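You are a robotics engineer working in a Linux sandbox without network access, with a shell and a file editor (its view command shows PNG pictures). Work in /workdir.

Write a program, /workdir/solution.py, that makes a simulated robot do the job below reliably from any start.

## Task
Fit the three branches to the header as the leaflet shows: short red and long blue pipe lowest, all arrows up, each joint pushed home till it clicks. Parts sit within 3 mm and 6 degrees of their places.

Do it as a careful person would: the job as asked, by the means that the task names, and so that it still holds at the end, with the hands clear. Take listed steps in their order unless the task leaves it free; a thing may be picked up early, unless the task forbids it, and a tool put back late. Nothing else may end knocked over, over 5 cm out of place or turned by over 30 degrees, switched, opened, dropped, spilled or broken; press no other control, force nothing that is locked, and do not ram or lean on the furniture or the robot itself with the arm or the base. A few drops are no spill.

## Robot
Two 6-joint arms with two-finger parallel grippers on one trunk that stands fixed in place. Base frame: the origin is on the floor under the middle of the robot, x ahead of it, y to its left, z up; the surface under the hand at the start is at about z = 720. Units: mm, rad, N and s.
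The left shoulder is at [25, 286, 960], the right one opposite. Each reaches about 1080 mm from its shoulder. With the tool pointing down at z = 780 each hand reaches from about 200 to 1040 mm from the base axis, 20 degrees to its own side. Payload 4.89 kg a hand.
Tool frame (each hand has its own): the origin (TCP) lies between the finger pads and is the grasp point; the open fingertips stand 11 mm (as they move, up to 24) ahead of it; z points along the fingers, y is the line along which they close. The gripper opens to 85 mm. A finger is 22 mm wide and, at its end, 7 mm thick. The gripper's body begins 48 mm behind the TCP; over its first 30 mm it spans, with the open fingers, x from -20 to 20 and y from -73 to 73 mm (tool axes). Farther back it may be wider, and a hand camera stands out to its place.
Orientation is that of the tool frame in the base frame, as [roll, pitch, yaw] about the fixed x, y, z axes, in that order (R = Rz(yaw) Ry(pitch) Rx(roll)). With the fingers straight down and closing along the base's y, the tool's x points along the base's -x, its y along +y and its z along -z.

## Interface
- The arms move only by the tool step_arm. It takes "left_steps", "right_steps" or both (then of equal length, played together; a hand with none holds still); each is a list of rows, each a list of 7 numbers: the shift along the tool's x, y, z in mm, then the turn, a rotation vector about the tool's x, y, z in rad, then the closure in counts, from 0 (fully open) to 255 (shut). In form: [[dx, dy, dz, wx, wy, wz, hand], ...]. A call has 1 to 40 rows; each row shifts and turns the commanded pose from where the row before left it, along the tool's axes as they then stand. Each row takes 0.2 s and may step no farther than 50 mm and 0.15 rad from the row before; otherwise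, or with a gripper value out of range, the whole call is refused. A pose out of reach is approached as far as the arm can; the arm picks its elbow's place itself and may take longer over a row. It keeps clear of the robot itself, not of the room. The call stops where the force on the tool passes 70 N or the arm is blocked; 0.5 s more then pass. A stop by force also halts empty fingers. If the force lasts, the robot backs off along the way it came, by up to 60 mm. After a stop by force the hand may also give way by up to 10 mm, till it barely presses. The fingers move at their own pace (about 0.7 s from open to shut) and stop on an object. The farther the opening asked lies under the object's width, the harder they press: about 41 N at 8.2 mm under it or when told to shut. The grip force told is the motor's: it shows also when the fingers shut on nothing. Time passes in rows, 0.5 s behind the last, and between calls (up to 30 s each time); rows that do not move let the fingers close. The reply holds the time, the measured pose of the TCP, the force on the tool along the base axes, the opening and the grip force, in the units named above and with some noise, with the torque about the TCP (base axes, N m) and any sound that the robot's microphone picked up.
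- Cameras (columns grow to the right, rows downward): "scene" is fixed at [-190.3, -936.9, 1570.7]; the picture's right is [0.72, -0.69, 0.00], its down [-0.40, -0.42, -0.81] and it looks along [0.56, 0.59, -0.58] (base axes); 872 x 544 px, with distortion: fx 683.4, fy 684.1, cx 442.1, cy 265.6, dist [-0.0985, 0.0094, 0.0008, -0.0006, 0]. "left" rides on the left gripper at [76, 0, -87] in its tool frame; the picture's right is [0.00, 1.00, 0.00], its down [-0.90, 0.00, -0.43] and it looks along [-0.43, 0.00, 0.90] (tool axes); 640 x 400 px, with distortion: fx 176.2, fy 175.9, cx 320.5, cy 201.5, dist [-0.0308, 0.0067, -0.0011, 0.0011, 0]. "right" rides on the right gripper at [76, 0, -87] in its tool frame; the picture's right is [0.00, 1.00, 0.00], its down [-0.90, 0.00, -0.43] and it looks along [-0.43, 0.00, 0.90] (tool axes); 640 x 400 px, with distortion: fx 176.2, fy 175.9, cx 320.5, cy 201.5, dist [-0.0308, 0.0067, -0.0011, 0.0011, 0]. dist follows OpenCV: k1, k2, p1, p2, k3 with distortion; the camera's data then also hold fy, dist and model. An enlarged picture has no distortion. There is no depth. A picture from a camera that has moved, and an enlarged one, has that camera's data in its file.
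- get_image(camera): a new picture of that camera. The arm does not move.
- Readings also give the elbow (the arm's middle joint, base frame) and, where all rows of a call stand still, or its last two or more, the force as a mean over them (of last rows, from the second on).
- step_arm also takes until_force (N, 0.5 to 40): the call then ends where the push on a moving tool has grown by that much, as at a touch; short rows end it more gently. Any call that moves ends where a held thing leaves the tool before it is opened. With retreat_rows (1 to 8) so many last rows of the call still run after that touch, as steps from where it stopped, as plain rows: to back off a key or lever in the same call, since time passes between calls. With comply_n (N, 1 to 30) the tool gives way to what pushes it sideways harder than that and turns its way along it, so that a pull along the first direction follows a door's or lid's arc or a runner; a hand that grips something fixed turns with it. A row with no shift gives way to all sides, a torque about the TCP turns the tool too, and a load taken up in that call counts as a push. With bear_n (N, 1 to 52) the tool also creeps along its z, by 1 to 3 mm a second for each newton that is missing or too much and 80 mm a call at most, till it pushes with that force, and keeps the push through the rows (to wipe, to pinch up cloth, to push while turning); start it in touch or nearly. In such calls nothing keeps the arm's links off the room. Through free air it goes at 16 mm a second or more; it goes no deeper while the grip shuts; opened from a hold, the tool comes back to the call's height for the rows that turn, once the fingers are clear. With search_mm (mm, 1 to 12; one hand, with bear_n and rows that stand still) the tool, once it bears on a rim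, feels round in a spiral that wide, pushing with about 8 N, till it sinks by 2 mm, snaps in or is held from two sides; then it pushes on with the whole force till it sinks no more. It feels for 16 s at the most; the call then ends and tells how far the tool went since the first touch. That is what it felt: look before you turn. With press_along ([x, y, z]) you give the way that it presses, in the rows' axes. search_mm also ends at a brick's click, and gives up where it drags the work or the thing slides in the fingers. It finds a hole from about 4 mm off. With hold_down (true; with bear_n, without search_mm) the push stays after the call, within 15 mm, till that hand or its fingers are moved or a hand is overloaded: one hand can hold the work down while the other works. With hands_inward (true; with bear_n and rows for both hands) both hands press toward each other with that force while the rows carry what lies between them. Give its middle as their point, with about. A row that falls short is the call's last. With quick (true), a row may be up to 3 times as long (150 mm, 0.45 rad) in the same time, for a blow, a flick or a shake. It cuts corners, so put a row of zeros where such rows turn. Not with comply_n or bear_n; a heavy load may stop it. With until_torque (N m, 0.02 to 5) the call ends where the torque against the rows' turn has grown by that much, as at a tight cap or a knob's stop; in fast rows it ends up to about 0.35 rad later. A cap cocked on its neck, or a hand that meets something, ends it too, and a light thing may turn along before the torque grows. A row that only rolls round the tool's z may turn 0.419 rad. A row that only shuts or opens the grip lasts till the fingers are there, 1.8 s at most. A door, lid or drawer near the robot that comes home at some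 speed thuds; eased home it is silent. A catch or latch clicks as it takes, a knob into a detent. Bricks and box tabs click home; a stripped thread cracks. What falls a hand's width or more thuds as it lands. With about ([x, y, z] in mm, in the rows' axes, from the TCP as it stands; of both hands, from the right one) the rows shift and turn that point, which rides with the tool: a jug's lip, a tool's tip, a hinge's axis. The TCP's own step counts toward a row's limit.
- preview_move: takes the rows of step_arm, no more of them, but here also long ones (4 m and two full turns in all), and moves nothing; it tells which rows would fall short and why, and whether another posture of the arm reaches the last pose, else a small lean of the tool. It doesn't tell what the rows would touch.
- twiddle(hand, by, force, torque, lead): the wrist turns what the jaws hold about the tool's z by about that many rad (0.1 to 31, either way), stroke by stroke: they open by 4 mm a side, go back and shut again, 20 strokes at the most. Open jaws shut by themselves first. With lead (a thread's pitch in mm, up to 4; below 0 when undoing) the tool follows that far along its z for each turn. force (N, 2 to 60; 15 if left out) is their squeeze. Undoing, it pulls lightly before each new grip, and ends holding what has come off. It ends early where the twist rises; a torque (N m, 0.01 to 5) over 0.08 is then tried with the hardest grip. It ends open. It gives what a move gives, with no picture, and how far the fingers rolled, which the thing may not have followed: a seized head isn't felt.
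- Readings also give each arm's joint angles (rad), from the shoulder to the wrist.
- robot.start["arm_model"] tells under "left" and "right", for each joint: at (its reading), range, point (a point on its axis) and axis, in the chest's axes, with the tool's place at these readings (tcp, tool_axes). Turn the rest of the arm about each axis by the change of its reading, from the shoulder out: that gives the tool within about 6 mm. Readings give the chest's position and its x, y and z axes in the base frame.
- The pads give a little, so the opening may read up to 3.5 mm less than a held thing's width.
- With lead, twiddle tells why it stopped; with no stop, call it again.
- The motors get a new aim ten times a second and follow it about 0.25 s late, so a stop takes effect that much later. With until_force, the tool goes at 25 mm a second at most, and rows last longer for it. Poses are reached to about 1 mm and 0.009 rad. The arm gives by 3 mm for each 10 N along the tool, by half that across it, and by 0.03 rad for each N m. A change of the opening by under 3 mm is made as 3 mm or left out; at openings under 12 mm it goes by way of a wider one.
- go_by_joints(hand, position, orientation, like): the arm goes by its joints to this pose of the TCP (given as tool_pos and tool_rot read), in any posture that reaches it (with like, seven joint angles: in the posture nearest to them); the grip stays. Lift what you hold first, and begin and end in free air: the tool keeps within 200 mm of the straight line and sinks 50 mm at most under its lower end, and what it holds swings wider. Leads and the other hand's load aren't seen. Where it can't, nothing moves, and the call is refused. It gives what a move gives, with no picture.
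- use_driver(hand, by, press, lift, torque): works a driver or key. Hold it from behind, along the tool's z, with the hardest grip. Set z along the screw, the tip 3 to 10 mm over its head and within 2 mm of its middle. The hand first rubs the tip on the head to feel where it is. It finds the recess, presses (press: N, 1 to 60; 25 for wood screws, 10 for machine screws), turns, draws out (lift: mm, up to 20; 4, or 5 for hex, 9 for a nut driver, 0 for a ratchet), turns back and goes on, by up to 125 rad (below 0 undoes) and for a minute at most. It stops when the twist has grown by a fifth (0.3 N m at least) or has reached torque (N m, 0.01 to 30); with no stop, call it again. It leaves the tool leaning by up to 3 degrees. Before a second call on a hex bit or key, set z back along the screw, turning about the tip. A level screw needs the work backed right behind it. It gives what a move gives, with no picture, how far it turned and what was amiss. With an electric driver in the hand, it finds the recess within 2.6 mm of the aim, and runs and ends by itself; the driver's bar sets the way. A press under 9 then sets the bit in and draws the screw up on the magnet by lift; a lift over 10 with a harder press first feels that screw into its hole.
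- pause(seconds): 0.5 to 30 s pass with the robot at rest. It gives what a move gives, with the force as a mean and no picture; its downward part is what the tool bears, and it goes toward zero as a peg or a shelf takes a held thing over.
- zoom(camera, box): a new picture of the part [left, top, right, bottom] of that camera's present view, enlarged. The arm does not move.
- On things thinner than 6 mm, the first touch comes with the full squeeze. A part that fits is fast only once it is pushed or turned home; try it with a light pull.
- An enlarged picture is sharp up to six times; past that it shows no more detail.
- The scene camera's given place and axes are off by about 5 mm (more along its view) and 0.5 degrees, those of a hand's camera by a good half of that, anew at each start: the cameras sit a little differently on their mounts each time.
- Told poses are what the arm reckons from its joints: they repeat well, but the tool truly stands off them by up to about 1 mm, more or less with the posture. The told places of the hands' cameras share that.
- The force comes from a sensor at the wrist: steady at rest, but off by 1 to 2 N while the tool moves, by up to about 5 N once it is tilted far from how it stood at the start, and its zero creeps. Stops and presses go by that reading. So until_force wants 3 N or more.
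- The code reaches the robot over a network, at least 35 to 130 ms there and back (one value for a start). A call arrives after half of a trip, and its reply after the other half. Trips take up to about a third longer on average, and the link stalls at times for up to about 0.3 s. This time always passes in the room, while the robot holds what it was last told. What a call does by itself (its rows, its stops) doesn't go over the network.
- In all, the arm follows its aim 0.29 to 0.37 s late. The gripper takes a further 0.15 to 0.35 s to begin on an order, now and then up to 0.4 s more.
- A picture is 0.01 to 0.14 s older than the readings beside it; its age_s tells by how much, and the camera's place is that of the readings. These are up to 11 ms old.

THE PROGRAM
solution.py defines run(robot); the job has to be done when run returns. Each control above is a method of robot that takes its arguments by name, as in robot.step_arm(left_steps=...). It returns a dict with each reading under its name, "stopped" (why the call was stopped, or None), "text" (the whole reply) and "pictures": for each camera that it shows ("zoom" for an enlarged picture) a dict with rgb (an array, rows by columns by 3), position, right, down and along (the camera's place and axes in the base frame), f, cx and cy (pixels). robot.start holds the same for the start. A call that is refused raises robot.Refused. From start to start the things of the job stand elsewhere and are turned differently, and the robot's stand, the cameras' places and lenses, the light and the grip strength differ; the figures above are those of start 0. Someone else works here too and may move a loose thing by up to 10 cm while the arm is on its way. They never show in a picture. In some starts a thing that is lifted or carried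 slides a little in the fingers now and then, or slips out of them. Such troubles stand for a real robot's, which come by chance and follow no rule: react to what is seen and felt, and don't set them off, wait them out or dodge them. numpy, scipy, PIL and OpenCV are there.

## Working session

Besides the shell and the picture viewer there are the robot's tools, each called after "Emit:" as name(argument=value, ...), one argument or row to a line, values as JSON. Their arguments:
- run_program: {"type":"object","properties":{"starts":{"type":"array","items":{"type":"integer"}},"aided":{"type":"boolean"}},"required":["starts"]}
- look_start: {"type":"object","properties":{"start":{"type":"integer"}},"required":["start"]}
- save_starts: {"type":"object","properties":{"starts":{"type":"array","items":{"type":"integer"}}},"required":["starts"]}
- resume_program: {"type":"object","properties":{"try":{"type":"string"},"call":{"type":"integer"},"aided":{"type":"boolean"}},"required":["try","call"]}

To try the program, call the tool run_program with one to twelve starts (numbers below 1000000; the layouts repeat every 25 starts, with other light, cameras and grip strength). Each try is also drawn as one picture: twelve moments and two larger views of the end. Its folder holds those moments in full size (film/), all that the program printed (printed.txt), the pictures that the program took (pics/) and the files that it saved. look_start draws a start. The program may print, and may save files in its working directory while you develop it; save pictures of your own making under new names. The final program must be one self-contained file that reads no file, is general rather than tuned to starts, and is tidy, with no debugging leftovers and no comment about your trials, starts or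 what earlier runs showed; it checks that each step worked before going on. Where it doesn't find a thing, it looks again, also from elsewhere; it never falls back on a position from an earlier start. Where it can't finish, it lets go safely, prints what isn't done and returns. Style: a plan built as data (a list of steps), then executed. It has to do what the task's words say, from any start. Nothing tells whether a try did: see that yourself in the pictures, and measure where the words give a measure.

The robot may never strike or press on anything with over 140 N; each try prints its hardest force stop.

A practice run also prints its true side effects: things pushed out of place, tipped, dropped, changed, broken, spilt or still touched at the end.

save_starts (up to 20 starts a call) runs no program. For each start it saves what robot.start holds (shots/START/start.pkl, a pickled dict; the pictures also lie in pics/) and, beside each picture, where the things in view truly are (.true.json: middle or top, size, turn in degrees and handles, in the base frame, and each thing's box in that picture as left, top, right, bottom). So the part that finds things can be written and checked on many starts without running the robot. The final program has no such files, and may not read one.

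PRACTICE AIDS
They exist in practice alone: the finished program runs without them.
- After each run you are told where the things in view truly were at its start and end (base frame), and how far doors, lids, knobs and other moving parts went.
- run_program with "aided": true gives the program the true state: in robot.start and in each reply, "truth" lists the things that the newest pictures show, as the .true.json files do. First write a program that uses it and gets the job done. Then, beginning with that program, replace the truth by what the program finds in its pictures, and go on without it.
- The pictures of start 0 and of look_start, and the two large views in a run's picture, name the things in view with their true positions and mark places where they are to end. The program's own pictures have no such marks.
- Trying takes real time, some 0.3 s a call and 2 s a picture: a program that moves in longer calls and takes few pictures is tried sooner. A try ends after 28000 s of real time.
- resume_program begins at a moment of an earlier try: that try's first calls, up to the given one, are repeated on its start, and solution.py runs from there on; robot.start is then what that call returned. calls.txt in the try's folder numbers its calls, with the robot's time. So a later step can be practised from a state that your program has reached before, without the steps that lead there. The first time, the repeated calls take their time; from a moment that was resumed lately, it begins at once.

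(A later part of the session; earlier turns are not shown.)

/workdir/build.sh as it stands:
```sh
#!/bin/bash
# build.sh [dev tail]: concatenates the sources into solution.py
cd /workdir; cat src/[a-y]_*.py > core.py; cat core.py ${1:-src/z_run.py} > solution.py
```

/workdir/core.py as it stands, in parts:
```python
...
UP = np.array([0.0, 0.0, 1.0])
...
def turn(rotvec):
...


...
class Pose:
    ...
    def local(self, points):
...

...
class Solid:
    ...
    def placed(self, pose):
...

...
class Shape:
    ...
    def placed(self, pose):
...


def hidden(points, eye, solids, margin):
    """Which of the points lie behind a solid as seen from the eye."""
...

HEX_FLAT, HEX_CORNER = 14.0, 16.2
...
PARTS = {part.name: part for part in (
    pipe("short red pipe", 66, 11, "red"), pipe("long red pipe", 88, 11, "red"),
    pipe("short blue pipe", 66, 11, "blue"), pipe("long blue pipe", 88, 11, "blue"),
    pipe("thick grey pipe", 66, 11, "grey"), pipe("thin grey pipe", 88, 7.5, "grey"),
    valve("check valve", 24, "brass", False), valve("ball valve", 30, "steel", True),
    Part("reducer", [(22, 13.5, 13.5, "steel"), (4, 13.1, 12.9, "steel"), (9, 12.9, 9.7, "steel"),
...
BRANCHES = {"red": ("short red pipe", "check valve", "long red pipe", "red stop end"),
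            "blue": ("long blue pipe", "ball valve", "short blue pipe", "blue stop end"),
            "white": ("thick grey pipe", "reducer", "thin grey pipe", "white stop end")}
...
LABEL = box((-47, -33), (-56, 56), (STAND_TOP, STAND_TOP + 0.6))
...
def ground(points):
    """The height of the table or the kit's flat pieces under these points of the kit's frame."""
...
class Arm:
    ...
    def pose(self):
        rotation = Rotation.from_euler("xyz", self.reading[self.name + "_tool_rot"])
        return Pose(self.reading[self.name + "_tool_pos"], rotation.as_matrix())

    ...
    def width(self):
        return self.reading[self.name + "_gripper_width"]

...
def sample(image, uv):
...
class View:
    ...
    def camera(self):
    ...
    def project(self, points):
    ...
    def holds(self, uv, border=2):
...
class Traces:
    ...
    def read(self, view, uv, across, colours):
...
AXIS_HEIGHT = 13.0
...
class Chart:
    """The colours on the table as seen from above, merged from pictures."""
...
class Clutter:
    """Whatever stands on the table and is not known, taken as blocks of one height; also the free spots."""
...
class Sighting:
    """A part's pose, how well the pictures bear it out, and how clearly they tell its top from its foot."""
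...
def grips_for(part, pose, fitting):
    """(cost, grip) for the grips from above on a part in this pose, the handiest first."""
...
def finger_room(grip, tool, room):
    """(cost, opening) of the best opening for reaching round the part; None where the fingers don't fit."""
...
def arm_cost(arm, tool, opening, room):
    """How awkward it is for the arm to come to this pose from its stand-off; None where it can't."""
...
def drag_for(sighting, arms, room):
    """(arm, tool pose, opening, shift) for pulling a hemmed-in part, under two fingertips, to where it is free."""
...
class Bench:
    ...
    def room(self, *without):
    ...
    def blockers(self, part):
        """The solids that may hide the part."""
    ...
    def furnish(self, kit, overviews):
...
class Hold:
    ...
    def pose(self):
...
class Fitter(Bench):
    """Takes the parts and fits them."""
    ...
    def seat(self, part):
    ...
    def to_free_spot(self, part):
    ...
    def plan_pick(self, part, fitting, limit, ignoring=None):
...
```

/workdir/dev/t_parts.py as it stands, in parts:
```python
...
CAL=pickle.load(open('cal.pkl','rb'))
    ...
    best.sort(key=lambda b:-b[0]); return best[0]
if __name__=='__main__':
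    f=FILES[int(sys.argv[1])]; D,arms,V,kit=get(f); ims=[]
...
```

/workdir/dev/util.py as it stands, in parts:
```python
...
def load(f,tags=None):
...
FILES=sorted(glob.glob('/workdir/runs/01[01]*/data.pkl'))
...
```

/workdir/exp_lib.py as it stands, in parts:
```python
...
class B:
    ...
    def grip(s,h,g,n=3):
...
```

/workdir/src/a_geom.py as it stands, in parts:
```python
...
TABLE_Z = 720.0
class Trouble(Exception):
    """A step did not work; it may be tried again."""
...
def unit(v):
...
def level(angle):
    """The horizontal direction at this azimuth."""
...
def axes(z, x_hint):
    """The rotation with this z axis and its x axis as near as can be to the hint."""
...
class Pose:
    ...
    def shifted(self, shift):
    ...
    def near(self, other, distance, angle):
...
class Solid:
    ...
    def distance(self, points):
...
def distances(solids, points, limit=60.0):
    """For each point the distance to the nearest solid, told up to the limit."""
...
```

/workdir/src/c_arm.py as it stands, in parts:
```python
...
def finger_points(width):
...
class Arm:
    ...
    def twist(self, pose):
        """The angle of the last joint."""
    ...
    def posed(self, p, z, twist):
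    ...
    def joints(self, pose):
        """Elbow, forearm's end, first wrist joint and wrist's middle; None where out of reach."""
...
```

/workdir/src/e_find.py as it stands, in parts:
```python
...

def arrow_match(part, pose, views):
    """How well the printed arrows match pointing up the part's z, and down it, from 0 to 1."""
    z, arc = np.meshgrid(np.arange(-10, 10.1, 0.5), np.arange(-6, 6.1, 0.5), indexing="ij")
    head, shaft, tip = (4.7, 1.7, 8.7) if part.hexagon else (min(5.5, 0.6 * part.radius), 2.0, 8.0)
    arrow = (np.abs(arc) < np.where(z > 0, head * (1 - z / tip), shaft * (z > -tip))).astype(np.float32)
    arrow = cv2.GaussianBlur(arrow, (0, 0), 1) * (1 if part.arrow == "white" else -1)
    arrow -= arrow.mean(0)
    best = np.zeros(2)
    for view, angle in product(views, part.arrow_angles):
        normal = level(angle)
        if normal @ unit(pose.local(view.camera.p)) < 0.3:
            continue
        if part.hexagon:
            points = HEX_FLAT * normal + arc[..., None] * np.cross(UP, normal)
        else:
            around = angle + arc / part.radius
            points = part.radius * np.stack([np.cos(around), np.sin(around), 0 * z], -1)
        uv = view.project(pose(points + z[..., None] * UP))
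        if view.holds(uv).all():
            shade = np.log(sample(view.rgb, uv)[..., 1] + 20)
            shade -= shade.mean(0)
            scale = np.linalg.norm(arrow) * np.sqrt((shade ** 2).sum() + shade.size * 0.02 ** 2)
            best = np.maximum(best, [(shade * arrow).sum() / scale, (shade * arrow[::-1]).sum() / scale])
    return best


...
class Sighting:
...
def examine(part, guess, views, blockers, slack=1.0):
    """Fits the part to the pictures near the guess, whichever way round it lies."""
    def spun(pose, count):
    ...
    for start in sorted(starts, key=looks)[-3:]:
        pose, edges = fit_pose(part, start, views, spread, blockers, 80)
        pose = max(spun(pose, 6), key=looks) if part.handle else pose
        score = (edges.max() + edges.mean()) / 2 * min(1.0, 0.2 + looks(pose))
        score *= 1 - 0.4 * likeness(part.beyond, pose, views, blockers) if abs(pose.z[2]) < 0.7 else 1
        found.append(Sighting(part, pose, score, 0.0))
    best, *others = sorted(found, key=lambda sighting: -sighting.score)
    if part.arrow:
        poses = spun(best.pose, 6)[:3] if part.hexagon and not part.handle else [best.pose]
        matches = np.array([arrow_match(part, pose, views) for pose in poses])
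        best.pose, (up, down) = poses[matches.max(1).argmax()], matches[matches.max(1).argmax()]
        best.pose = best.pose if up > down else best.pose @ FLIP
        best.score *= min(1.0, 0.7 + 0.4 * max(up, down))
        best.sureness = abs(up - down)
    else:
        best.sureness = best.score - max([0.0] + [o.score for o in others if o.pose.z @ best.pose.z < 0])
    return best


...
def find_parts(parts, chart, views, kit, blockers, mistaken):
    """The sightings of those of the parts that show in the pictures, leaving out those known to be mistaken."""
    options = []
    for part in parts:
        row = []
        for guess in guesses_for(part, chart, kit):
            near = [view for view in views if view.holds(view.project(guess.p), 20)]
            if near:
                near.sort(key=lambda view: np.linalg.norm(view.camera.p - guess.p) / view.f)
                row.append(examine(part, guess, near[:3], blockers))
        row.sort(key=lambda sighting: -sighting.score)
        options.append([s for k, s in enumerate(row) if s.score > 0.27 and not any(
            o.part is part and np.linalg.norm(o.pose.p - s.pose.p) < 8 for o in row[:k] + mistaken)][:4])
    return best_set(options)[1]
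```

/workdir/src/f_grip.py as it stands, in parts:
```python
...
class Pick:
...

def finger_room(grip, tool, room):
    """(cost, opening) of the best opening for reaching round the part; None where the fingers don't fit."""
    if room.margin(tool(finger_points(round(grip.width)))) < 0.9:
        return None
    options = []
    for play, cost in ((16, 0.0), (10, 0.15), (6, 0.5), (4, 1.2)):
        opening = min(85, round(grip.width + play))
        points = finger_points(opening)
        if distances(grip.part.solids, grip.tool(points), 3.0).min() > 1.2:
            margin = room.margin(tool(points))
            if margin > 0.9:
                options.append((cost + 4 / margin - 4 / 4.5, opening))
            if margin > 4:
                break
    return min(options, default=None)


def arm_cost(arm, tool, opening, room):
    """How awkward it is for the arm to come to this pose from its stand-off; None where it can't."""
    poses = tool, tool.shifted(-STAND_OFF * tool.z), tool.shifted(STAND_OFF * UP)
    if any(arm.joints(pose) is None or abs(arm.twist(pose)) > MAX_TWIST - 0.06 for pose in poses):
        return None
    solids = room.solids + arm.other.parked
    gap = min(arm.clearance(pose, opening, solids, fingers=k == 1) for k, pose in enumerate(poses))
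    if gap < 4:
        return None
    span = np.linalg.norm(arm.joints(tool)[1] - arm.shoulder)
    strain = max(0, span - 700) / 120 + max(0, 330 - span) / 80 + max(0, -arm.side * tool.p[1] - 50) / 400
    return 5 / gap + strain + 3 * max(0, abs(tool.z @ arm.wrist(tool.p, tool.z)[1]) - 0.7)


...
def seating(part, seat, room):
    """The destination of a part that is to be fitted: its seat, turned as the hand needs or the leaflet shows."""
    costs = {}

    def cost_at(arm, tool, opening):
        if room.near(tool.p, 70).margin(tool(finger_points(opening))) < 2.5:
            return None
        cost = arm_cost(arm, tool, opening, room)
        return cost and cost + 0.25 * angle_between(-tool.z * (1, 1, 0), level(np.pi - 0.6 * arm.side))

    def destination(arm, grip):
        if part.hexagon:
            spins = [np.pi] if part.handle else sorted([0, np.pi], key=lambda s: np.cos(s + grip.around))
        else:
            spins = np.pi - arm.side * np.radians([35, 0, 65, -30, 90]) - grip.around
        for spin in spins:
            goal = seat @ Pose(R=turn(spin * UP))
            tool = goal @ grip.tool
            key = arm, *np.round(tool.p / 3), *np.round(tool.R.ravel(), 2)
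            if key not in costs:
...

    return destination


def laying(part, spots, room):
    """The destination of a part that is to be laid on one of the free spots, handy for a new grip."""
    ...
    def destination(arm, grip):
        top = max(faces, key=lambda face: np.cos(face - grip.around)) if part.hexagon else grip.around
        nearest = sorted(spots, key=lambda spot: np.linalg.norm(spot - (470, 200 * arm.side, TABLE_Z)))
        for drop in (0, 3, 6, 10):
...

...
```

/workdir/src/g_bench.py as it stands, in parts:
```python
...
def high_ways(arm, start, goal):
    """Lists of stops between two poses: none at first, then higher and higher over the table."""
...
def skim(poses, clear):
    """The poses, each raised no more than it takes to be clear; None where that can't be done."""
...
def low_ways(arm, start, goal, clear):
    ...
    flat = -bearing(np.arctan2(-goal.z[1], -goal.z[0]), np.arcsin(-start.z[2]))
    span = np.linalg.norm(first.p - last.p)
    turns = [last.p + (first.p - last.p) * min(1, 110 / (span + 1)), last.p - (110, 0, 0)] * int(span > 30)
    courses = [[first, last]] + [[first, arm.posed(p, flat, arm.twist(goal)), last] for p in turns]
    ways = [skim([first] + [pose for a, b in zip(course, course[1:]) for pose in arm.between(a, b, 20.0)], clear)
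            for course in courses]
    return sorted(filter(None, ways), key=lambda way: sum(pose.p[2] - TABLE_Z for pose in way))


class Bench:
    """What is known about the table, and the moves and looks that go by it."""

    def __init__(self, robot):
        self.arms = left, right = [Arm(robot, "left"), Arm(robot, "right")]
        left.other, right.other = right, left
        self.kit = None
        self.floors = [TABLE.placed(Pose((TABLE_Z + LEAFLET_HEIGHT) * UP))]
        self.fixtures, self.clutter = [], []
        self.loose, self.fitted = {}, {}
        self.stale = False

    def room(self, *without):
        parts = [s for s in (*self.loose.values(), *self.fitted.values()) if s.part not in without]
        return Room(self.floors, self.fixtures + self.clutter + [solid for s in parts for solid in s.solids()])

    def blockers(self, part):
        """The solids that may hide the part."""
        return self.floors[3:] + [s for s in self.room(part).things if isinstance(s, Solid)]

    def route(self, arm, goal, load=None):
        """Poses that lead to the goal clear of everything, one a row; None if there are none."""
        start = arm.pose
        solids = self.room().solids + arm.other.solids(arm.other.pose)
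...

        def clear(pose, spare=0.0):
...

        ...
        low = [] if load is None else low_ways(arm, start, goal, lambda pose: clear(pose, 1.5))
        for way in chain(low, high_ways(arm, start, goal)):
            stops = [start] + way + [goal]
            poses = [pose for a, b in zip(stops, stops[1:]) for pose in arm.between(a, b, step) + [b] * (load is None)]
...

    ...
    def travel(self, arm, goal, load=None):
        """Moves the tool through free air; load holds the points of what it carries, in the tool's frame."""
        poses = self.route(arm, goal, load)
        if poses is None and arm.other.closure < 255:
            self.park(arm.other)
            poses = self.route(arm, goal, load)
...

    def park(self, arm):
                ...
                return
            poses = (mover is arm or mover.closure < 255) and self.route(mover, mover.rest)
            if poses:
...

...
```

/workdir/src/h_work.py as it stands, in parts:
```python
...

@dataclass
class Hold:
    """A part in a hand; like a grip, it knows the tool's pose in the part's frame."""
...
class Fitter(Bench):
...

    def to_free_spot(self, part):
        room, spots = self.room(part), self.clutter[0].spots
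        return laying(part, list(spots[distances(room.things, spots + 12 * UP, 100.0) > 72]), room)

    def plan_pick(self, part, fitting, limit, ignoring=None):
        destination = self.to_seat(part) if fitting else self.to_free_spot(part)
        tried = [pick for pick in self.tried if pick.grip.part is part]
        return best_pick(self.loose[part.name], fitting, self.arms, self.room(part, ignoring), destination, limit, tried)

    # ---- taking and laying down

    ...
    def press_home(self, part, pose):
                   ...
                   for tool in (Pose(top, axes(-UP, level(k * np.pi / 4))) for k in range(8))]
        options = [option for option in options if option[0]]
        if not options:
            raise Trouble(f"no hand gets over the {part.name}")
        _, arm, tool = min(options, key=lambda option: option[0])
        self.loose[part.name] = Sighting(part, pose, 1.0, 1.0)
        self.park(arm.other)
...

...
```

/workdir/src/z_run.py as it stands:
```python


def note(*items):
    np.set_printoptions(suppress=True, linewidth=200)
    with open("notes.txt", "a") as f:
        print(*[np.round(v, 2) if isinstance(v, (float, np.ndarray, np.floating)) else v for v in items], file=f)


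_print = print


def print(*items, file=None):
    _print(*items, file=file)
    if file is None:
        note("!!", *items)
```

View /workdir/v/a.png

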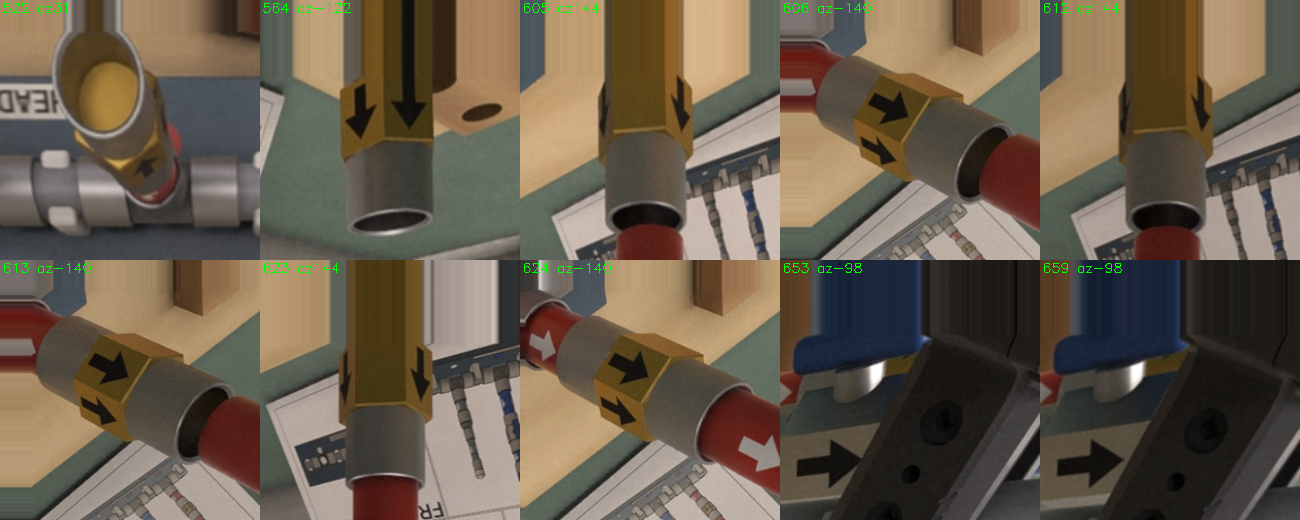

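```bash
cd /workdir && cat >> src/z_run.py <<'E'


_recover = Fitter.recover
_dumps = []


def recover(self):
    import copyreg, pickle
    robot = self.arms[0].robot
    if len(_dumps) < 3:
        _dumps.append(1)
        saved = [(a.robot, a.reading) for a in self.arms]
        for a in self.arms:
            a.robot, a.reading = None, {k: v for k, v in a.reading.items() if k != "pictures"}
        class P(pickle.Pickler):
            def persistent_id(self, obj):
                return obj.__name__ if isinstance(obj, type) and obj.__module__ == Fitter.__module__ else "part:" + obj.name if isinstance(obj, Part) else None
        try:
            P(open(f"state{len(_dumps)}.pkl", "wb"), 2).dump((type(self), self.__dict__))
        except Exception as e:
            note("dump failed", repr(e))
        for a, (r, d) in zip(self.arms, saved):
            a.robot, a.reading = r, d
    return _recover(self)


Fitter.recover = recover
E
cat >> dev/util.py <<'E'
import core
core.note=lambda *a:print(*[np.round(v,2) if isinstance(v,(float,np.ndarray,np.floating)) else v for v in a])
def state(f):
    class U(pickle.Unpickler):
        def persistent_load(s,i): return PARTS[i[5:]] if i.startswith('part:') else getattr(core,i)
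    c,d=U(open(f,'rb')).load(); F=Fitter.__new__(Fitter); F.__dict__.update(d)
    for a in F.arms: a.can_follow=lambda p:True
    return F
E
cd dev; cat > t_plan.py <<'E'
from t_parts import *
PO={**pickle.load(open('poses0.pkl','rb')),**pickle.load(open('poses6.pkl','rb'))}
class Rb: start=pickle.load(open('/workdir/shots/0/start.pkl','rb'))
def setup(f):
    D,arms,V=load(f,['over','survey']); kit,m=CAL[f]
    for n,a in arms.items(): a.mount=m[n]
    F=Fitter(Rb); F.furnish(kit,V['over'])
    for a in F.arms: a.can_follow=lambda p:True
    F.loose={n:Sighting(PARTS[n],p,1,1) for n,p in PO[f].items()}
    F.loose['thin grey pipe'].pose=kit@Pose((10,320,60))
    known=F.blockers(None)[1:]+[LABEL.placed(kit)]
    F.clutter=[Clutter(Chart(kit,(-400,340),(-660,660),2,V['survey'],lambda c:ground(c)+AXIS_HEIGHT,known))]
    return F
def put(a,pose,width=22):
    a.reading=dict(a.reading); a.reading[a.name+'_tool_pos']=pose.p; a.reading[a.name+'_tool_rot']=Rotation.from_matrix(pose.R).as_euler('xyz'); a.reading[a.name+'_gripper_width']=width
if __name__=='__main__':
  for f in FILES[int(sys.argv[1]):int(sys.argv[2])]:
    F=setup(f); row=[]; t0=time.time(); kit=F.kit
    for layer in range(4):
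        for br in ('blue','red','white'):
            part=PARTS[BRANCHES[br][layer]]; s=F.loose[part.name]
            p=F.plan_pick(part,True,6.0); m=None
            if p is None or p.cost>3: m=F.plan_pick(part,False,p.cost-2.2 if p else 5.5)
            if m: row.append('M%.1f%s'%(m.cost,type(m.grip).__name__[0]))
            elif p: row.append('%.1f%s'%(p.cost,p.arm.name[0]))
            else: row.append('\n     NONE %s %s %s drag:%s\n'%(part.name,kit.local(s.pose.p).round(),s.pose.z.round(2),bool(drag_for(s,F.arms,F.room(part)))))
            del F.loose[part.name]; F.fitted[part.name]=Sighting(part,F.seat(part)@Pose(R=turn(np.pi*UP)),1,1)
    print(f[-11:-9],*row,'t%.0f'%(time.time()-t0),flush=True)
E
cd ..; ./build.sh; cd dev; (python3 t_plan.py 0 6 & python3 t_plan.py 6 12; wait); grep -v found ../runs/019_start26/notes.txt | cut -c1-200 | sed -n '20,45p'; grep -v found ../runs/019_start27/notes.txt | cut -c1-200 | sed -n '30,75p'
```

```text
25 1.1l 0.6l M1.0G 2.1r 2.9l 0.7r 0.4r 1.7l 0.8l 1.1r 0.5r 0.5r t24
31 1.9l 0.8r 3.2l 2.7r 3.0r 0.6r 1.0l 0.3l 0.7l 1.1r 1.5r 0.8r t32
32 1.6l M1.7E 1.9l 1.8r 1.8l 0.5r 0.7r 1.2l 0.5l 1.3r 0.7r 0.3r t21
26 0.3l M1.3G 
     NONE thick grey pipe [ -7. 360.  23.] [ 0.99 -0.16  0.01] drag:False
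 M1.8G M0.9G 0.8r 0.7l 2.5r 0.7l 1.6r M1.3G 2.5r t46
33 0.8l 1.7l 2.9l 2.4r M0.8G 1.0r 0.5l 2.8l 0.7l 0.8r 0.5r 2.0r t42
27 0.7l M0.9G M2.2G M2.1G 2.4l 1.0r 0.7l 1.3r 0.8l 0.5r 1.4r M0.4G t36
34 0.9l 0.7l M0.7G 2.0r 2.2r 1.4l 0.4l 1.8r 0.5l 1.1r 1.4r 0.6r t29
28 0.8l M0.7G M1.0G M1.0G M0.8G 0.5r 0.4l 0.7l 0.7l 1.3r 0.6r 0.6r t23
29 0.9l 1.0r 0.8r 2.7r 1.4l 0.5r 2.5l 1.8l 0.5l 0.4r 0.7r 0.6r t20
35 0.3l 0.6l 1.4l M0.8G 1.9r 0.5r 0.9l 0.5l 0.7l 0.6r M0.9G 0.6r t25
36 1.7l 3.7l 0.7l 1.0r 1.6l 0.6r 0.8l 0.8l 0.5l 0.9r M0.4G 1.2l t39
30 0.7l 1.6r 3.8r 2.4r 2.0r 1.7l M4.3G 2.2l 0.7l 1.0r 1.6r 0.8r t41
  last look [-0.34 -0.13  0.  ] [0.94]
  down [-0.27 -0.12 -0.57] False [-1.  -0.4 -0.8]
  shut 21.6 22.0 [-1.1 -0.3 -0.7] 38.9
  in hand [-0.22  0.37  0.31] 0.11 [1.06]
  way 3 [0] 48 [ 62.  87.  82.  87.  82. 102. 137. 157.]
  in hand [-0.87 -0.49  0.53] 0.21 [1.07]
  line up [-1.81  0.69 -1.  ] 0.15 [1.02 0.72] base [ 0.18 -0.06  0.85] [0.72 0.6 ]
  line up [-0.64 -0.06  0.45] 0.59 [0.94 0.72] base [ 0.03 -0.06  0.3 ] [0.74 0.57]
  lower 19.6 8 [0.17 0.13 8.2 ] [-0.9 -1.9  2.7] False False
  lower 13.7 26 [-0.1  -0.06  1.17] [-1.3 -1.  17.4] False False
  lower 6.67 34 [0.02 0.03 0.61] [ 0.2 -0.2 33.6] False True
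  in joint [ 0.04 -0.07  0.57] 0.37 spin -0.0 [1.   0.69]
== fit the thick grey pipe to the white branch 224.6
  inspect thick grey pipe [ -8.17 359.88  23.56] [ 0.99 -0.16 -0.  ] 0.87 0.31
!! fit the thick grey pipe to the white branch: there is no way to get at the thick grey pipe
== fit the thick grey pipe to the white branch 265.1
  inspect thick grey pipe [ -7.95 359.87  23.72] [ 0.99 -0.16  0.  ] 0.81 0.4
!! fit the thick grey pipe to the white branch: there is no way to get at the thick grey pipe
== fit the thick grey pipe to the white branch 314.7
  inspect thick grey pipe [ -8.08 359.96  23.33] [ 0.99 -0.16  0.  ] 0.84 0.49
!! fit the thick grey pipe to the white branch: there is no way to get at the thick grey pipe
== fit the thick grey pipe to the white branch 375.2
  inspect thick grey pipe [ -8.11 359.89  23.53] [ 0.99 -0.16  0.  ] 0.83 0.39
!! fit the thick grey pipe to the white branch: there is no way to get at the thick grey pipe
== fit the thick grey pipe to the white branch 432.3
  inspect thick grey pipe [ -8.1  359.89  23.76] [ 0.99 -0.16  0.  ] 0.83 0.49
  last look [0.17 0.04 0.  ] [1.05]
  down [-0.28 -0.17  0.16] False [ 0.6 -0.9 -0.5]
  shut 21.6 22.0 [ 0.5 -1.  -0.5] 37.5
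  in hand [ 0.04 -0.7   0.28] 0.16 [1.02]
  way 3 [0] 43 [ 57.  57.  77.  87. 107. 117. 157. 153.]
  in hand [-0.    1.21  1.17] 0.65 [1.03]
  line up [-1.03 -0.21  0.22] 0.93 [0.76 0.67] base [0.11 0.22 0.45] [0.77 0.68]
  line up [ 0.84 -0.39 -0.66] 0.16 [0.74 0.7 ] base [0.14 0.14 0.4 ] [0.76 0.69]
  lower 19.54 8 [-0.29 -0.16  8.69] [2.7 0.3 3.6] False False
  lower 14.19 26 [0.01 0.08 0.29] [ 1.1 -0.3 17.3] False True
  in joint [0.11 0.32 0.61] 0.65 spin -0.0 [0.98 0.78]
== fit the thick grey pipe to the white branch 300.1
!! fit the thick grey pipe to the white branch: the right hand did not get out of the way
== fit the thick grey pipe to the white branch 312.5
  inspect thick grey pipe [-87.   329.65  23.63] [-0.01 -1.   -0.  ] 0.82 0.47
  pick thick grey pipe right Grip 2.25 s -30.0 th 90.0 reach 6 False open 38
  last look [ 0.74  1.04 -0.  ] [0.62]
  down [ 0.13 -0.34 -0.31] False [-0.2 -0.6  0.9]
  shut 21.6 22.0 [-0.1  0.   1.5] 37.8
  in hand [-0.7  -0.22  0.43] 0.36 [0.63]
  way 3 [0] 108 [78. 83. 83. 83. 83. 83. 83. 83. 83. 83. 83. 89. 93. 86. 83. 73. 63. 63.]
  in hand [-0.56  0.26  0.42] 0.44 [0.62]
  laid [ 0.6  -0.27 -0.31] False [ -32. -244.   23.]
  inspect thick grey pipe [ -30.79 -243.15   23.45] [-0. -1.  0.] 0.82 0.47
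  pick thick grey pipe right Grip 1.4 s 6.92 th 62.0 reach 6 False open 38
  last look [ 0.07 -0.11 -0.  ] [0.76]
  down [-0.46 -0.31 -0.49] False [0.8 0.  2.4]
  shut 21.6 22.0 [ 0.6 -0.1  2.3] 38.0
  in hand [-0.25 -0.31  0.12] 0.74 [0.85]
  way 3 [0] 41 [ 70.  70.  80.  95. 130. 135. 150.]
  in hand [-0.89  0.56  0.78] 0.63 [0.86]
  line up [-0.89  0.06  0.38] 0.5 [0.6  0.72] base [-0.02 -0.03  0.12] [0.78 0.66]
  lower 20.81 8 [0.11 0.11 8.81] [ 2.1 -2.2  2.5] False False
  lower 14.31 26 [-0.4  -0.06  0.43] [ 2.6 -3.5 17.6] False True
  in joint [0.02 0.18 0.54] 0.48 spin 0.0 [0.75 0.74]
== fit the ball valve to the blue branch 476.8
!! fit the ball valve to the blue branch: the right hand did not get out of the way
== fit the ball valve to the blue branch 521.9
!! fit the ball valve to the blue branch: the right hand did not get out of the way
== fit the ball valve to the blue branch 534.7
!! fit the ball valve to the blue branch: the right hand did not get out of the way
== fit the ball valve to the blue branch 547.2
!! fit the ball valve to the blue branch: the right hand did not get out of the way
== fit the ball valve to the blue branch 559.5
!! fit the ball valve to the blue branch: the right hand did not get out of the way
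== fit the ball valve to the blue branch 572.0
```

```bash
cd /workdir/dev && cat > t_dbg.py <<'E'
from t_plan import *
F=setup(FILES[1]); part=PARTS['thick grey pipe']; s=F.loose[part.name]; kit=F.kit
for n in ('long blue pipe','short red pipe'): del F.loose[n]
room=F.room(part); close=room.near(s.pose.p,110); dest=F.to_free_spot(part)
from collections import Counter
C=Counter(); k=0
for cost,g in grips_for(part,s.pose,False):
    if not isinstance(g,EndGrip): continue
    tool=s.pose@g.tool
    fr=finger_room(g,tool,close)
    ac=[fr and arm_cost(a,tool,fr[1],room) for a in F.arms]
    d=[fr and dest(a,g) for a in F.arms]
    if k<25:
        P=tool(finger_points(round(g.width)))
        print(round(cost,2),g.along,round(np.degrees(g.around)),g.reach,g.mirrored,tool.z,fr,ac,[x and round(x[0],2) for x in d],'floor',distances(close.floors,P,5).min().round(1),'things',distances(close.things,P,5).min().round(1))
    k+=1
print(F.clutter[0].distance(s.pose.p[None]))
E
python3 t_dbg.py
```

```text
0.41 0 0 7 False [ 0.01 -0.   -1.  ] None [None, None] [None, None] floor -1.3 things 5.0
0.41 0 0 7 True [ 0.01 -0.   -1.  ] None [None, None] [None, None] floor -1.3 things 5.0
0.65 3 0 7 False [ 0.01 -0.   -1.  ] None [None, None] [None, None] floor -4.2 things 5.0
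0.65 3 0 7 True [ 0.01 -0.   -1.  ] None [None, None] [None, None] floor -4.2 things 5.0
0.65 -3 0 7 False [ 0.01 -0.   -1.  ] (np.float64(2.9847631129914225), 72) [np.float64(0.521325184286117), None] [None, np.float64(0.92)] floor 1.7 things 5.0
0.65 -3 0 7 True [ 0.01 -0.   -1.  ] (np.float64(2.9847631129914225), 72) [np.float64(0.39766024469556716), None] [None, np.float64(0.92)] floor 1.7 things 5.0
0.81 0 0 5 False [ 0.01 -0.   -1.  ] None [None, None] [None, None] floor -1.3 things 5.0
0.81 0 0 5 True [ 0.01 -0.   -1.  ] None [None, None] [None, None] floor -1.3 things 5.0
0.81 0 352 7 False [-0.01 -0.13 -0.99] None [None, None] [None, None] floor -2.1 things 5.0
0.81 0 352 7 True [-0.01 -0.13 -0.99] None [None, None] [None, None] floor -2.1 things 5.0
0.81 0 7 7 False [ 0.03  0.13 -0.99] None [None, None] [None, None] floor -2.3 things 5.0
0.81 0 7 7 True [ 0.03  0.13 -0.99] None [None, None] [None, None] floor -2.3 things 5.0
0.89 6 0 7 False [ 0.01 -0.   -1.  ] None [None, None] [None, None] floor -7.2 things 5.0
0.89 6 0 7 True [ 0.01 -0.   -1.  ] None [None, None] [None, None] floor -7.2 things 5.0
0.89 -6 0 7 False [ 0.01 -0.   -1.  ] (np.float64(0.30925098772452), 76) [np.float64(0.5213681778861352), None] [None, np.float64(0.9)] floor 3.7 things 5.0
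0.89 -6 0 7 True [ 0.01 -0.   -1.  ] (np.float64(0.30925098772452), 76) [np.float64(0.322467047690063), None] [None, np.float64(0.9)] floor 3.7 things 5.0
1.05 3 0 5 False [ 0.01 -0.   -1.  ] None [None, None] [None, None] floor -4.2 things 5.0
1.05 3 0 5 True [ 0.01 -0.   -1.  ] None [None, None] [None, None] floor -4.2 things 5.0
1.05 -3 0 5 False [ 0.01 -0.   -1.  ] (np.float64(2.977795077796262), 72) [np.float64(0.431373746311951), None] [None, np.float64(0.92)] floor 1.7 things 5.0
1.05 -3 0 5 True [ 0.01 -0.   -1.  ] (np.float64(2.977795077796262), 72) [np.float64(0.3975744123735373), None] [None, np.float64(0.92)] floor 1.7 things 5.0
1.05 3 352 7 False [-0.01 -0.13 -0.99] None [None, None] [None, None] floor -5.0 things 5.0
1.05 3 352 7 True [-0.01 -0.13 -0.99] None [None, None] [None, None] floor -5.0 things 5.0
1.05 -3 352 7 False [-0.01 -0.13 -0.99] None [None, None] [None, None] floor 0.8 things 5.0
1.05 -3 352 7 True [-0.01 -0.13 -0.99] None [None, None] [None, None] floor 0.8 things 5.0
1.05 3 7 7 False [ 0.03  0.13 -0.99] None [None, None] [None, None] floor -5.0 things 5.0
[120.]
```

```bash
cd /workdir && cat > ed.py <<'E'
def sub(f,a,b):
    f='/workdir/src/'+f; s=open(f).read(); assert s.count(a)==1,(f,a,s.count(a)); open(f,'w').write(s.replace(a,b))
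def between(f,a,b,new):
    f='/workdir/src/'+f; s=open(f).read(); i=s.index(a); j=s.index(b,i) if b else len(s); open(f,'w').write(s[:i]+new+s[j:])
E
python3 - <<'E'
from ed import *
f='e_find.py'
between(f,'def arrow_match','@dataclass\nclass Sighting','''def arrow_matches(part, pose, views, angles, blockers=()):
    """For each angle, how well that side shows an arrow up the part's z and one down it; NaN where it is not seen."""
    z, arc = np.meshgrid(np.arange(-10, 10.1, 0.5), np.arange(-6, 6.1, 0.5), indexing="ij")
    head, shaft, tip = (4.7, 1.7, 8.7) if part.hexagon else (min(5.5, 0.6 * part.radius), 2.0, 8.0)
    arrow = (np.abs(arc) < np.where(z > 0, head * (1 - z / tip), shaft * (z > -tip))).astype(np.float32)
    arrow = cv2.GaussianBlur(arrow, (0, 0), 1) * (1 if part.arrow == "white" else -1)
    arrow -= arrow.mean(0)
    matches = np.full((len(angles), 2), np.nan)
    for view, (k, angle) in product(views, enumerate(angles)):
        normal = level(angle)
        if normal @ unit(pose.local(view.camera.p)) < 0.3:
            continue
        if part.hexagon:
            points = HEX_FLAT * normal + arc[..., None] * np.cross(UP, normal)
        else:
            around = angle + arc / part.radius
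            points = part.radius * np.stack([np.cos(around), np.sin(around), 0 * z], -1)
        uv = view.project(pose(points + z[..., None] * UP))
        if view.holds(uv).all() and not hidden(pose([part.radius * normal]), view.camera.p, blockers, 0.0)[0]:
            shade = np.log(sample(view.rgb, uv)[..., 1] + 20)
            shade -= shade.mean(0)
            scale = np.linalg.norm(arrow) * np.sqrt((shade ** 2).sum() + shade.size * 0.02 ** 2)
            matches[k] = np.fmax(matches[k], [(shade * arrow).sum() / scale, (shade * arrow[::-1]).sum() / scale])
    return matches


def arrow_match(part, pose, views):
    """How well the printed arrows match pointing up the part's z, and down it, from 0 to 1."""
    return np.nan_to_num(arrow_matches(part, pose, views, part.arrow_angles)).max(0)


def with_blank_sides(part, pose, views, blockers):
    """The check valve's pose, turned so that its two faces without an arrow are toward its y."""
    matches = arrow_matches(part, pose, views, np.radians(range(90, 450, 60)), blockers).max(1)
    note("  faces", matches)
    blank = np.nan_to_num(matches - 0.45).reshape(2, 3).sum(0).argmin()
    return pose @ Pose(R=turn(blank * np.pi / 3 * UP))


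''')
sub(f,'''        poses = spun(best.pose, 6)[:3] if part.hexagon and not part.handle else [best.pose]
        matches = np.array([arrow_match(part, pose, views) for pose in poses])
        best.pose, (up, down) = poses[matches.max(1).argmax()], matches[matches.max(1).argmax()]
''','''        if part.hexagon and not part.handle:
            best.pose = with_blank_sides(part, best.pose, views, blockers)
        up, down = arrow_match(part, best.pose, views)
''')
f='f_grip.py'
between(f,'    span = np.linalg.norm(arm.joints(tool)[1]','    return 5 / gap','''    span = arm.joints(tool)[1] - arm.shoulder
    strain = max(0, np.linalg.norm(span) - 700) / 120 + max(0, 320 - np.linalg.norm(span[:2])) / 60
    strain += max(0, -arm.side * tool.p[1] - 50) / 400
''')
between(f,'        for spin in spins:','    return destination\n\n\ndef laying','''        options = []
        for spin in spins:
            goal = seat @ Pose(R=turn(spin * UP))
            tool = goal @ grip.tool
            key = arm, *np.round(tool.p / 3), *np.round(tool.R.ravel(), 2)
            if key not in costs:
                costs[key] = cost_at(arm, tool, round(grip.width + 8))
            if costs[key]:
                options.append((costs[key], goal))
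                if costs[key] < 0.4:
                    break
        return cheapest(options)

''')
sub(f,'def finger_room(','''def cheapest(options):
    return min(options, key=lambda option: option[0], default=None)


def finger_room(''')
sub(f,'    return min(options, default=None)\n','    return cheapest(options)\n')
between(f,'        nearest = sorted(spots','    return destination\n\n\ndef drag_for','''        options = []
        for (rank, spot), heading in product(enumerate(spots), np.radians([90, 45, -90, -45]) * arm.side):
            R = axes(np.cos(lean) * level(heading) - np.sin(lean) * UP, UP) @ turn(-top * UP)
            pose = Pose(spot - UP * (part.points @ R.T)[:, 2].min(), R)
            drop = max(0.0, spot[2] + 0.8 - (pose @ grip.tool)(finger_points(round(grip.width + 6)))[:, 2].min())
            if drop > 10 or options and cheapest(options)[0] < 0.4 + 0.05 * rank + 0.15 * drop:
                break
            cost = arm_cost(arm, pose.shifted(drop * UP) @ grip.tool, grip.width + 6, room)
            if cost:
                options.append((cost + 0.05 * rank + 0.15 * drop, pose.shifted(drop * UP)))
        return cheapest(options)

''')
f='h_work.py'
between(f,'    def to_free_spot','    def plan_pick','''    def to_free_spot(self, part):
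        room, spots, chosen = self.room(part), self.clutter[0].spots, []
        origin = (self.held or self.loose[part.name]).pose.p
        detour = np.linalg.norm(spots - self.seat(part).p, axis=1) + 0.5 * np.linalg.norm(spots - origin, axis=1)
        for spot in spots[np.argsort(detour)]:
            if all(np.linalg.norm(spot - other) > 55 for other in chosen):
                chosen += [spot] * int(distances(room.things, spot[None] + 12 * UP, 100.0)[0] > 72)
        return laying(part, chosen[:14], room)

''')
sub(f,'''        options = [option for option in options if option[0]]
        if not options:
            raise Trouble(f"no hand gets over the {part.name}")
        _, arm, tool = min(options, key=lambda option: option[0])
''','''        best = cheapest([option for option in options if option[0]])
        if best is None:
            raise Trouble(f"no hand gets over the {part.name}")
        _, arm, tool = best
''')
f='g_bench.py'
between(f,'    span = np.linalg.norm(first.p - last.p)','class Bench','''    span = np.linalg.norm(first.p - last.p)
    near, front = (arm.posed(p, flat, arm.twist(goal))
                   for p in (last.p + (first.p - last.p) * min(1, 110 / (span + 1)), last.p - (110, 0, 0)))
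    corner = Pose((min(front.p[0], first.p[0]), first.p[1], height), first.R)
    courses = [[first, last]] + [[first, near, last], [first, front, last], [first, corner, front, last]] * int(span > 30)
    ways = [skim([first] + [pose for a, b in zip(course, course[1:]) for pose in arm.between(a, b, 20.0)], clear)
            for course in courses]
    return sorted(filter(None, ways), key=lambda way: sum((pose.p[2] - TABLE_Z) ** 2 for pose in way))


def winding_ways(arm, start, goal, clear):
    """Lists of stops found by trying steps out from both ends, for where the plain ways are barred."""
    def passable(a, b):
        return all(clear(pose) for pose in arm.between(a, b, 32.0)[::-1])

    random = np.random.default_rng(len(arm.dead_ends))
    trees = [[start]], [[goal]]
    for attempt in range(400):
        paths, others = trees[attempt % 2], trees[1 - attempt % 2]
        path = paths[int(len(paths) * random.random() ** 0.5)]
        stop = arm.posed(path[-1].p + random.normal((0, 0, 30), 50), path[-1].z + random.normal((0, 0, -0.3), 0.3),
                         0.8 * arm.twist(path[-1]))
        if len(path) < 6 and passable(path[-1], stop):
            paths.append(path + [stop])
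            other = others[random.integers(len(others))]
            if passable(stop, other[-1]):
                way = paths[-1][1:] + other[:0:-1]
                yield way if paths is trees[0] else way[::-1]


''')
sub(f,'''    def route(self, arm, goal, load=None):
        """Poses that lead to the goal clear of everything, one a row; None if there are none."""
''','''    def route(self, arm, goal, load=None, hard=False):
        """Poses that lead to the goal clear of everything, one a row; None if there are none, even on a hard search."""
''')
sub(f,'''        for way in chain(low, high_ways(arm, start, goal)):
''','''        for way in chain(low, high_ways(arm, start, goal), winding_ways(arm, start, goal, clear) if hard else ()):
''')
sub(f,'''            poses = self.route(arm, goal, load)
        if poses is None:
''','''        poses = poses or self.route(arm, goal, load, hard=True)
        if poses is None:
''')
sub(f,'self.route(mover, mover.rest)','self.route(mover, mover.rest, hard=True)')
E
./build.sh; cd dev; (python3 t_plan.py 0 6 & python3 t_plan.py 6 12; wait)
cat > t_faces.py <<'E'
from t_plan import *
for f in FILES:
    D,arms,V,kit=get(f); part=PARTS['check valve']; t=[t for t in D['truth'] if t['name']=='check valve'] if isinstance(D['truth'],list) else None
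    s=examine(part,PO[f]['check valve'],V['check valve'],[])
    print(f[-11:-9],s.score.round(2),s.sureness.round(2),s.pose.x)
E
python3 t_faces.py
```

```text
25 1.1l 0.6l M1.1G 2.1r 2.9l 0.7r 0.4r 1.7l 0.8l 1.1r 0.5r 0.4r t22
31 1.9l 0.8r 3.2l 2.7r 3.0r 0.6r 1.0l 0.3l 0.7l 1.1r 1.5r 0.8r t30
32 1.6l M1.7E 1.9l 1.8r 1.8l 0.5r 0.7r 1.2l 0.5l 1.2r 0.7r 0.3r t20
26 0.3l M0.8G M2.1E M1.4G M0.9G 0.8r 0.6l 2.4l 0.7l 1.6r M1.2G 2.5r t42
33 0.8l 1.7l 2.9l 2.4r M0.8G 1.0r 0.5l 2.8l 0.7l 0.8r 0.5r 2.0r t45
27 0.7l M0.7G M1.8G M2.1G 2.4l 1.0r 0.6l 1.3r 0.8l 0.4r 1.4r M0.4G t54
34 0.9l 0.7l M0.5G 2.0r 2.2r 1.4l 0.4l 1.8r 0.5l 1.0l 1.4r 0.6r t36
28 0.8l M0.8G M0.9G M0.9G M0.9G 0.5r 0.4l 0.7l 0.7l 1.3r 0.6r 0.6r t25
29 0.9l 1.0r 0.8r 2.7r 1.4l 0.5r 2.5l 1.9l 0.5l 0.4r 0.7r 0.6r t28
35 0.3l 0.6l 1.4l M0.8G 1.9r 0.5r 0.9l 0.5l 0.7l 0.6r M0.9G 0.6r t47
30 0.7l 1.6r M1.6G 2.4r 2.0r 1.7l M3.8G 1.4l 0.7l 1.0r 1.6r 0.7r t53
36 1.7l 3.6l 0.7l 0.9r 1.6l 0.6r 0.8l 0.8l 0.5l 0.9r M0.4G 1.2l t47
  faces [ nan  nan 0.89 0.86 0.    nan]
25 0.8 0.6 [ 0.41 -0.29 -0.87]
  faces [ nan  nan 0.91 0.12 0.85  nan]
26 0.65 0.63 [ 1.   -0.03 -0.  ]
  faces [ nan  nan 0.83 0.01 0.86  nan]
27 0.78 0.54 [ 0.33  0.94 -0.  ]
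  faces [ nan  nan  nan 0.86 0.12 0.91]
28 0.61 0.61 [ 0.18  0.98 -0.01]
  faces [0.12  nan  nan  nan 0.87 0.84]
29 0.8 0.55 [ 0.49 -0.1   0.87]
  faces [ nan  nan  nan 0.91 0.01 0.92]
30 0.62 0.65 [ 0.02  1.   -0.  ]
  faces [ nan  nan 0.87 0.04 0.89  nan]
31 0.72 0.63 [ 0.8  -0.61  0.  ]
  faces [ nan  nan  nan 0.07 0.87 0.92]
32 0.73 0.58 [-0.38 -0.33  0.86]
  faces [ nan  nan 0.87 0.07 0.84  nan]
33 0.83 0.61 [ 0.1  -0.99 -0.01]
  faces [0.02 0.9   nan  nan  nan 0.89]
34 0.76 0.58 [0.35 0.94 0.  ]
  faces [ nan  nan  nan 0.06 0.87 0.84]
35 0.74 0.58 [0.46 0.21 0.87]
  faces [ nan  nan  nan 0.1  0.87 0.88]
36 0.73 0.61 [0.03 0.5  0.87]
```

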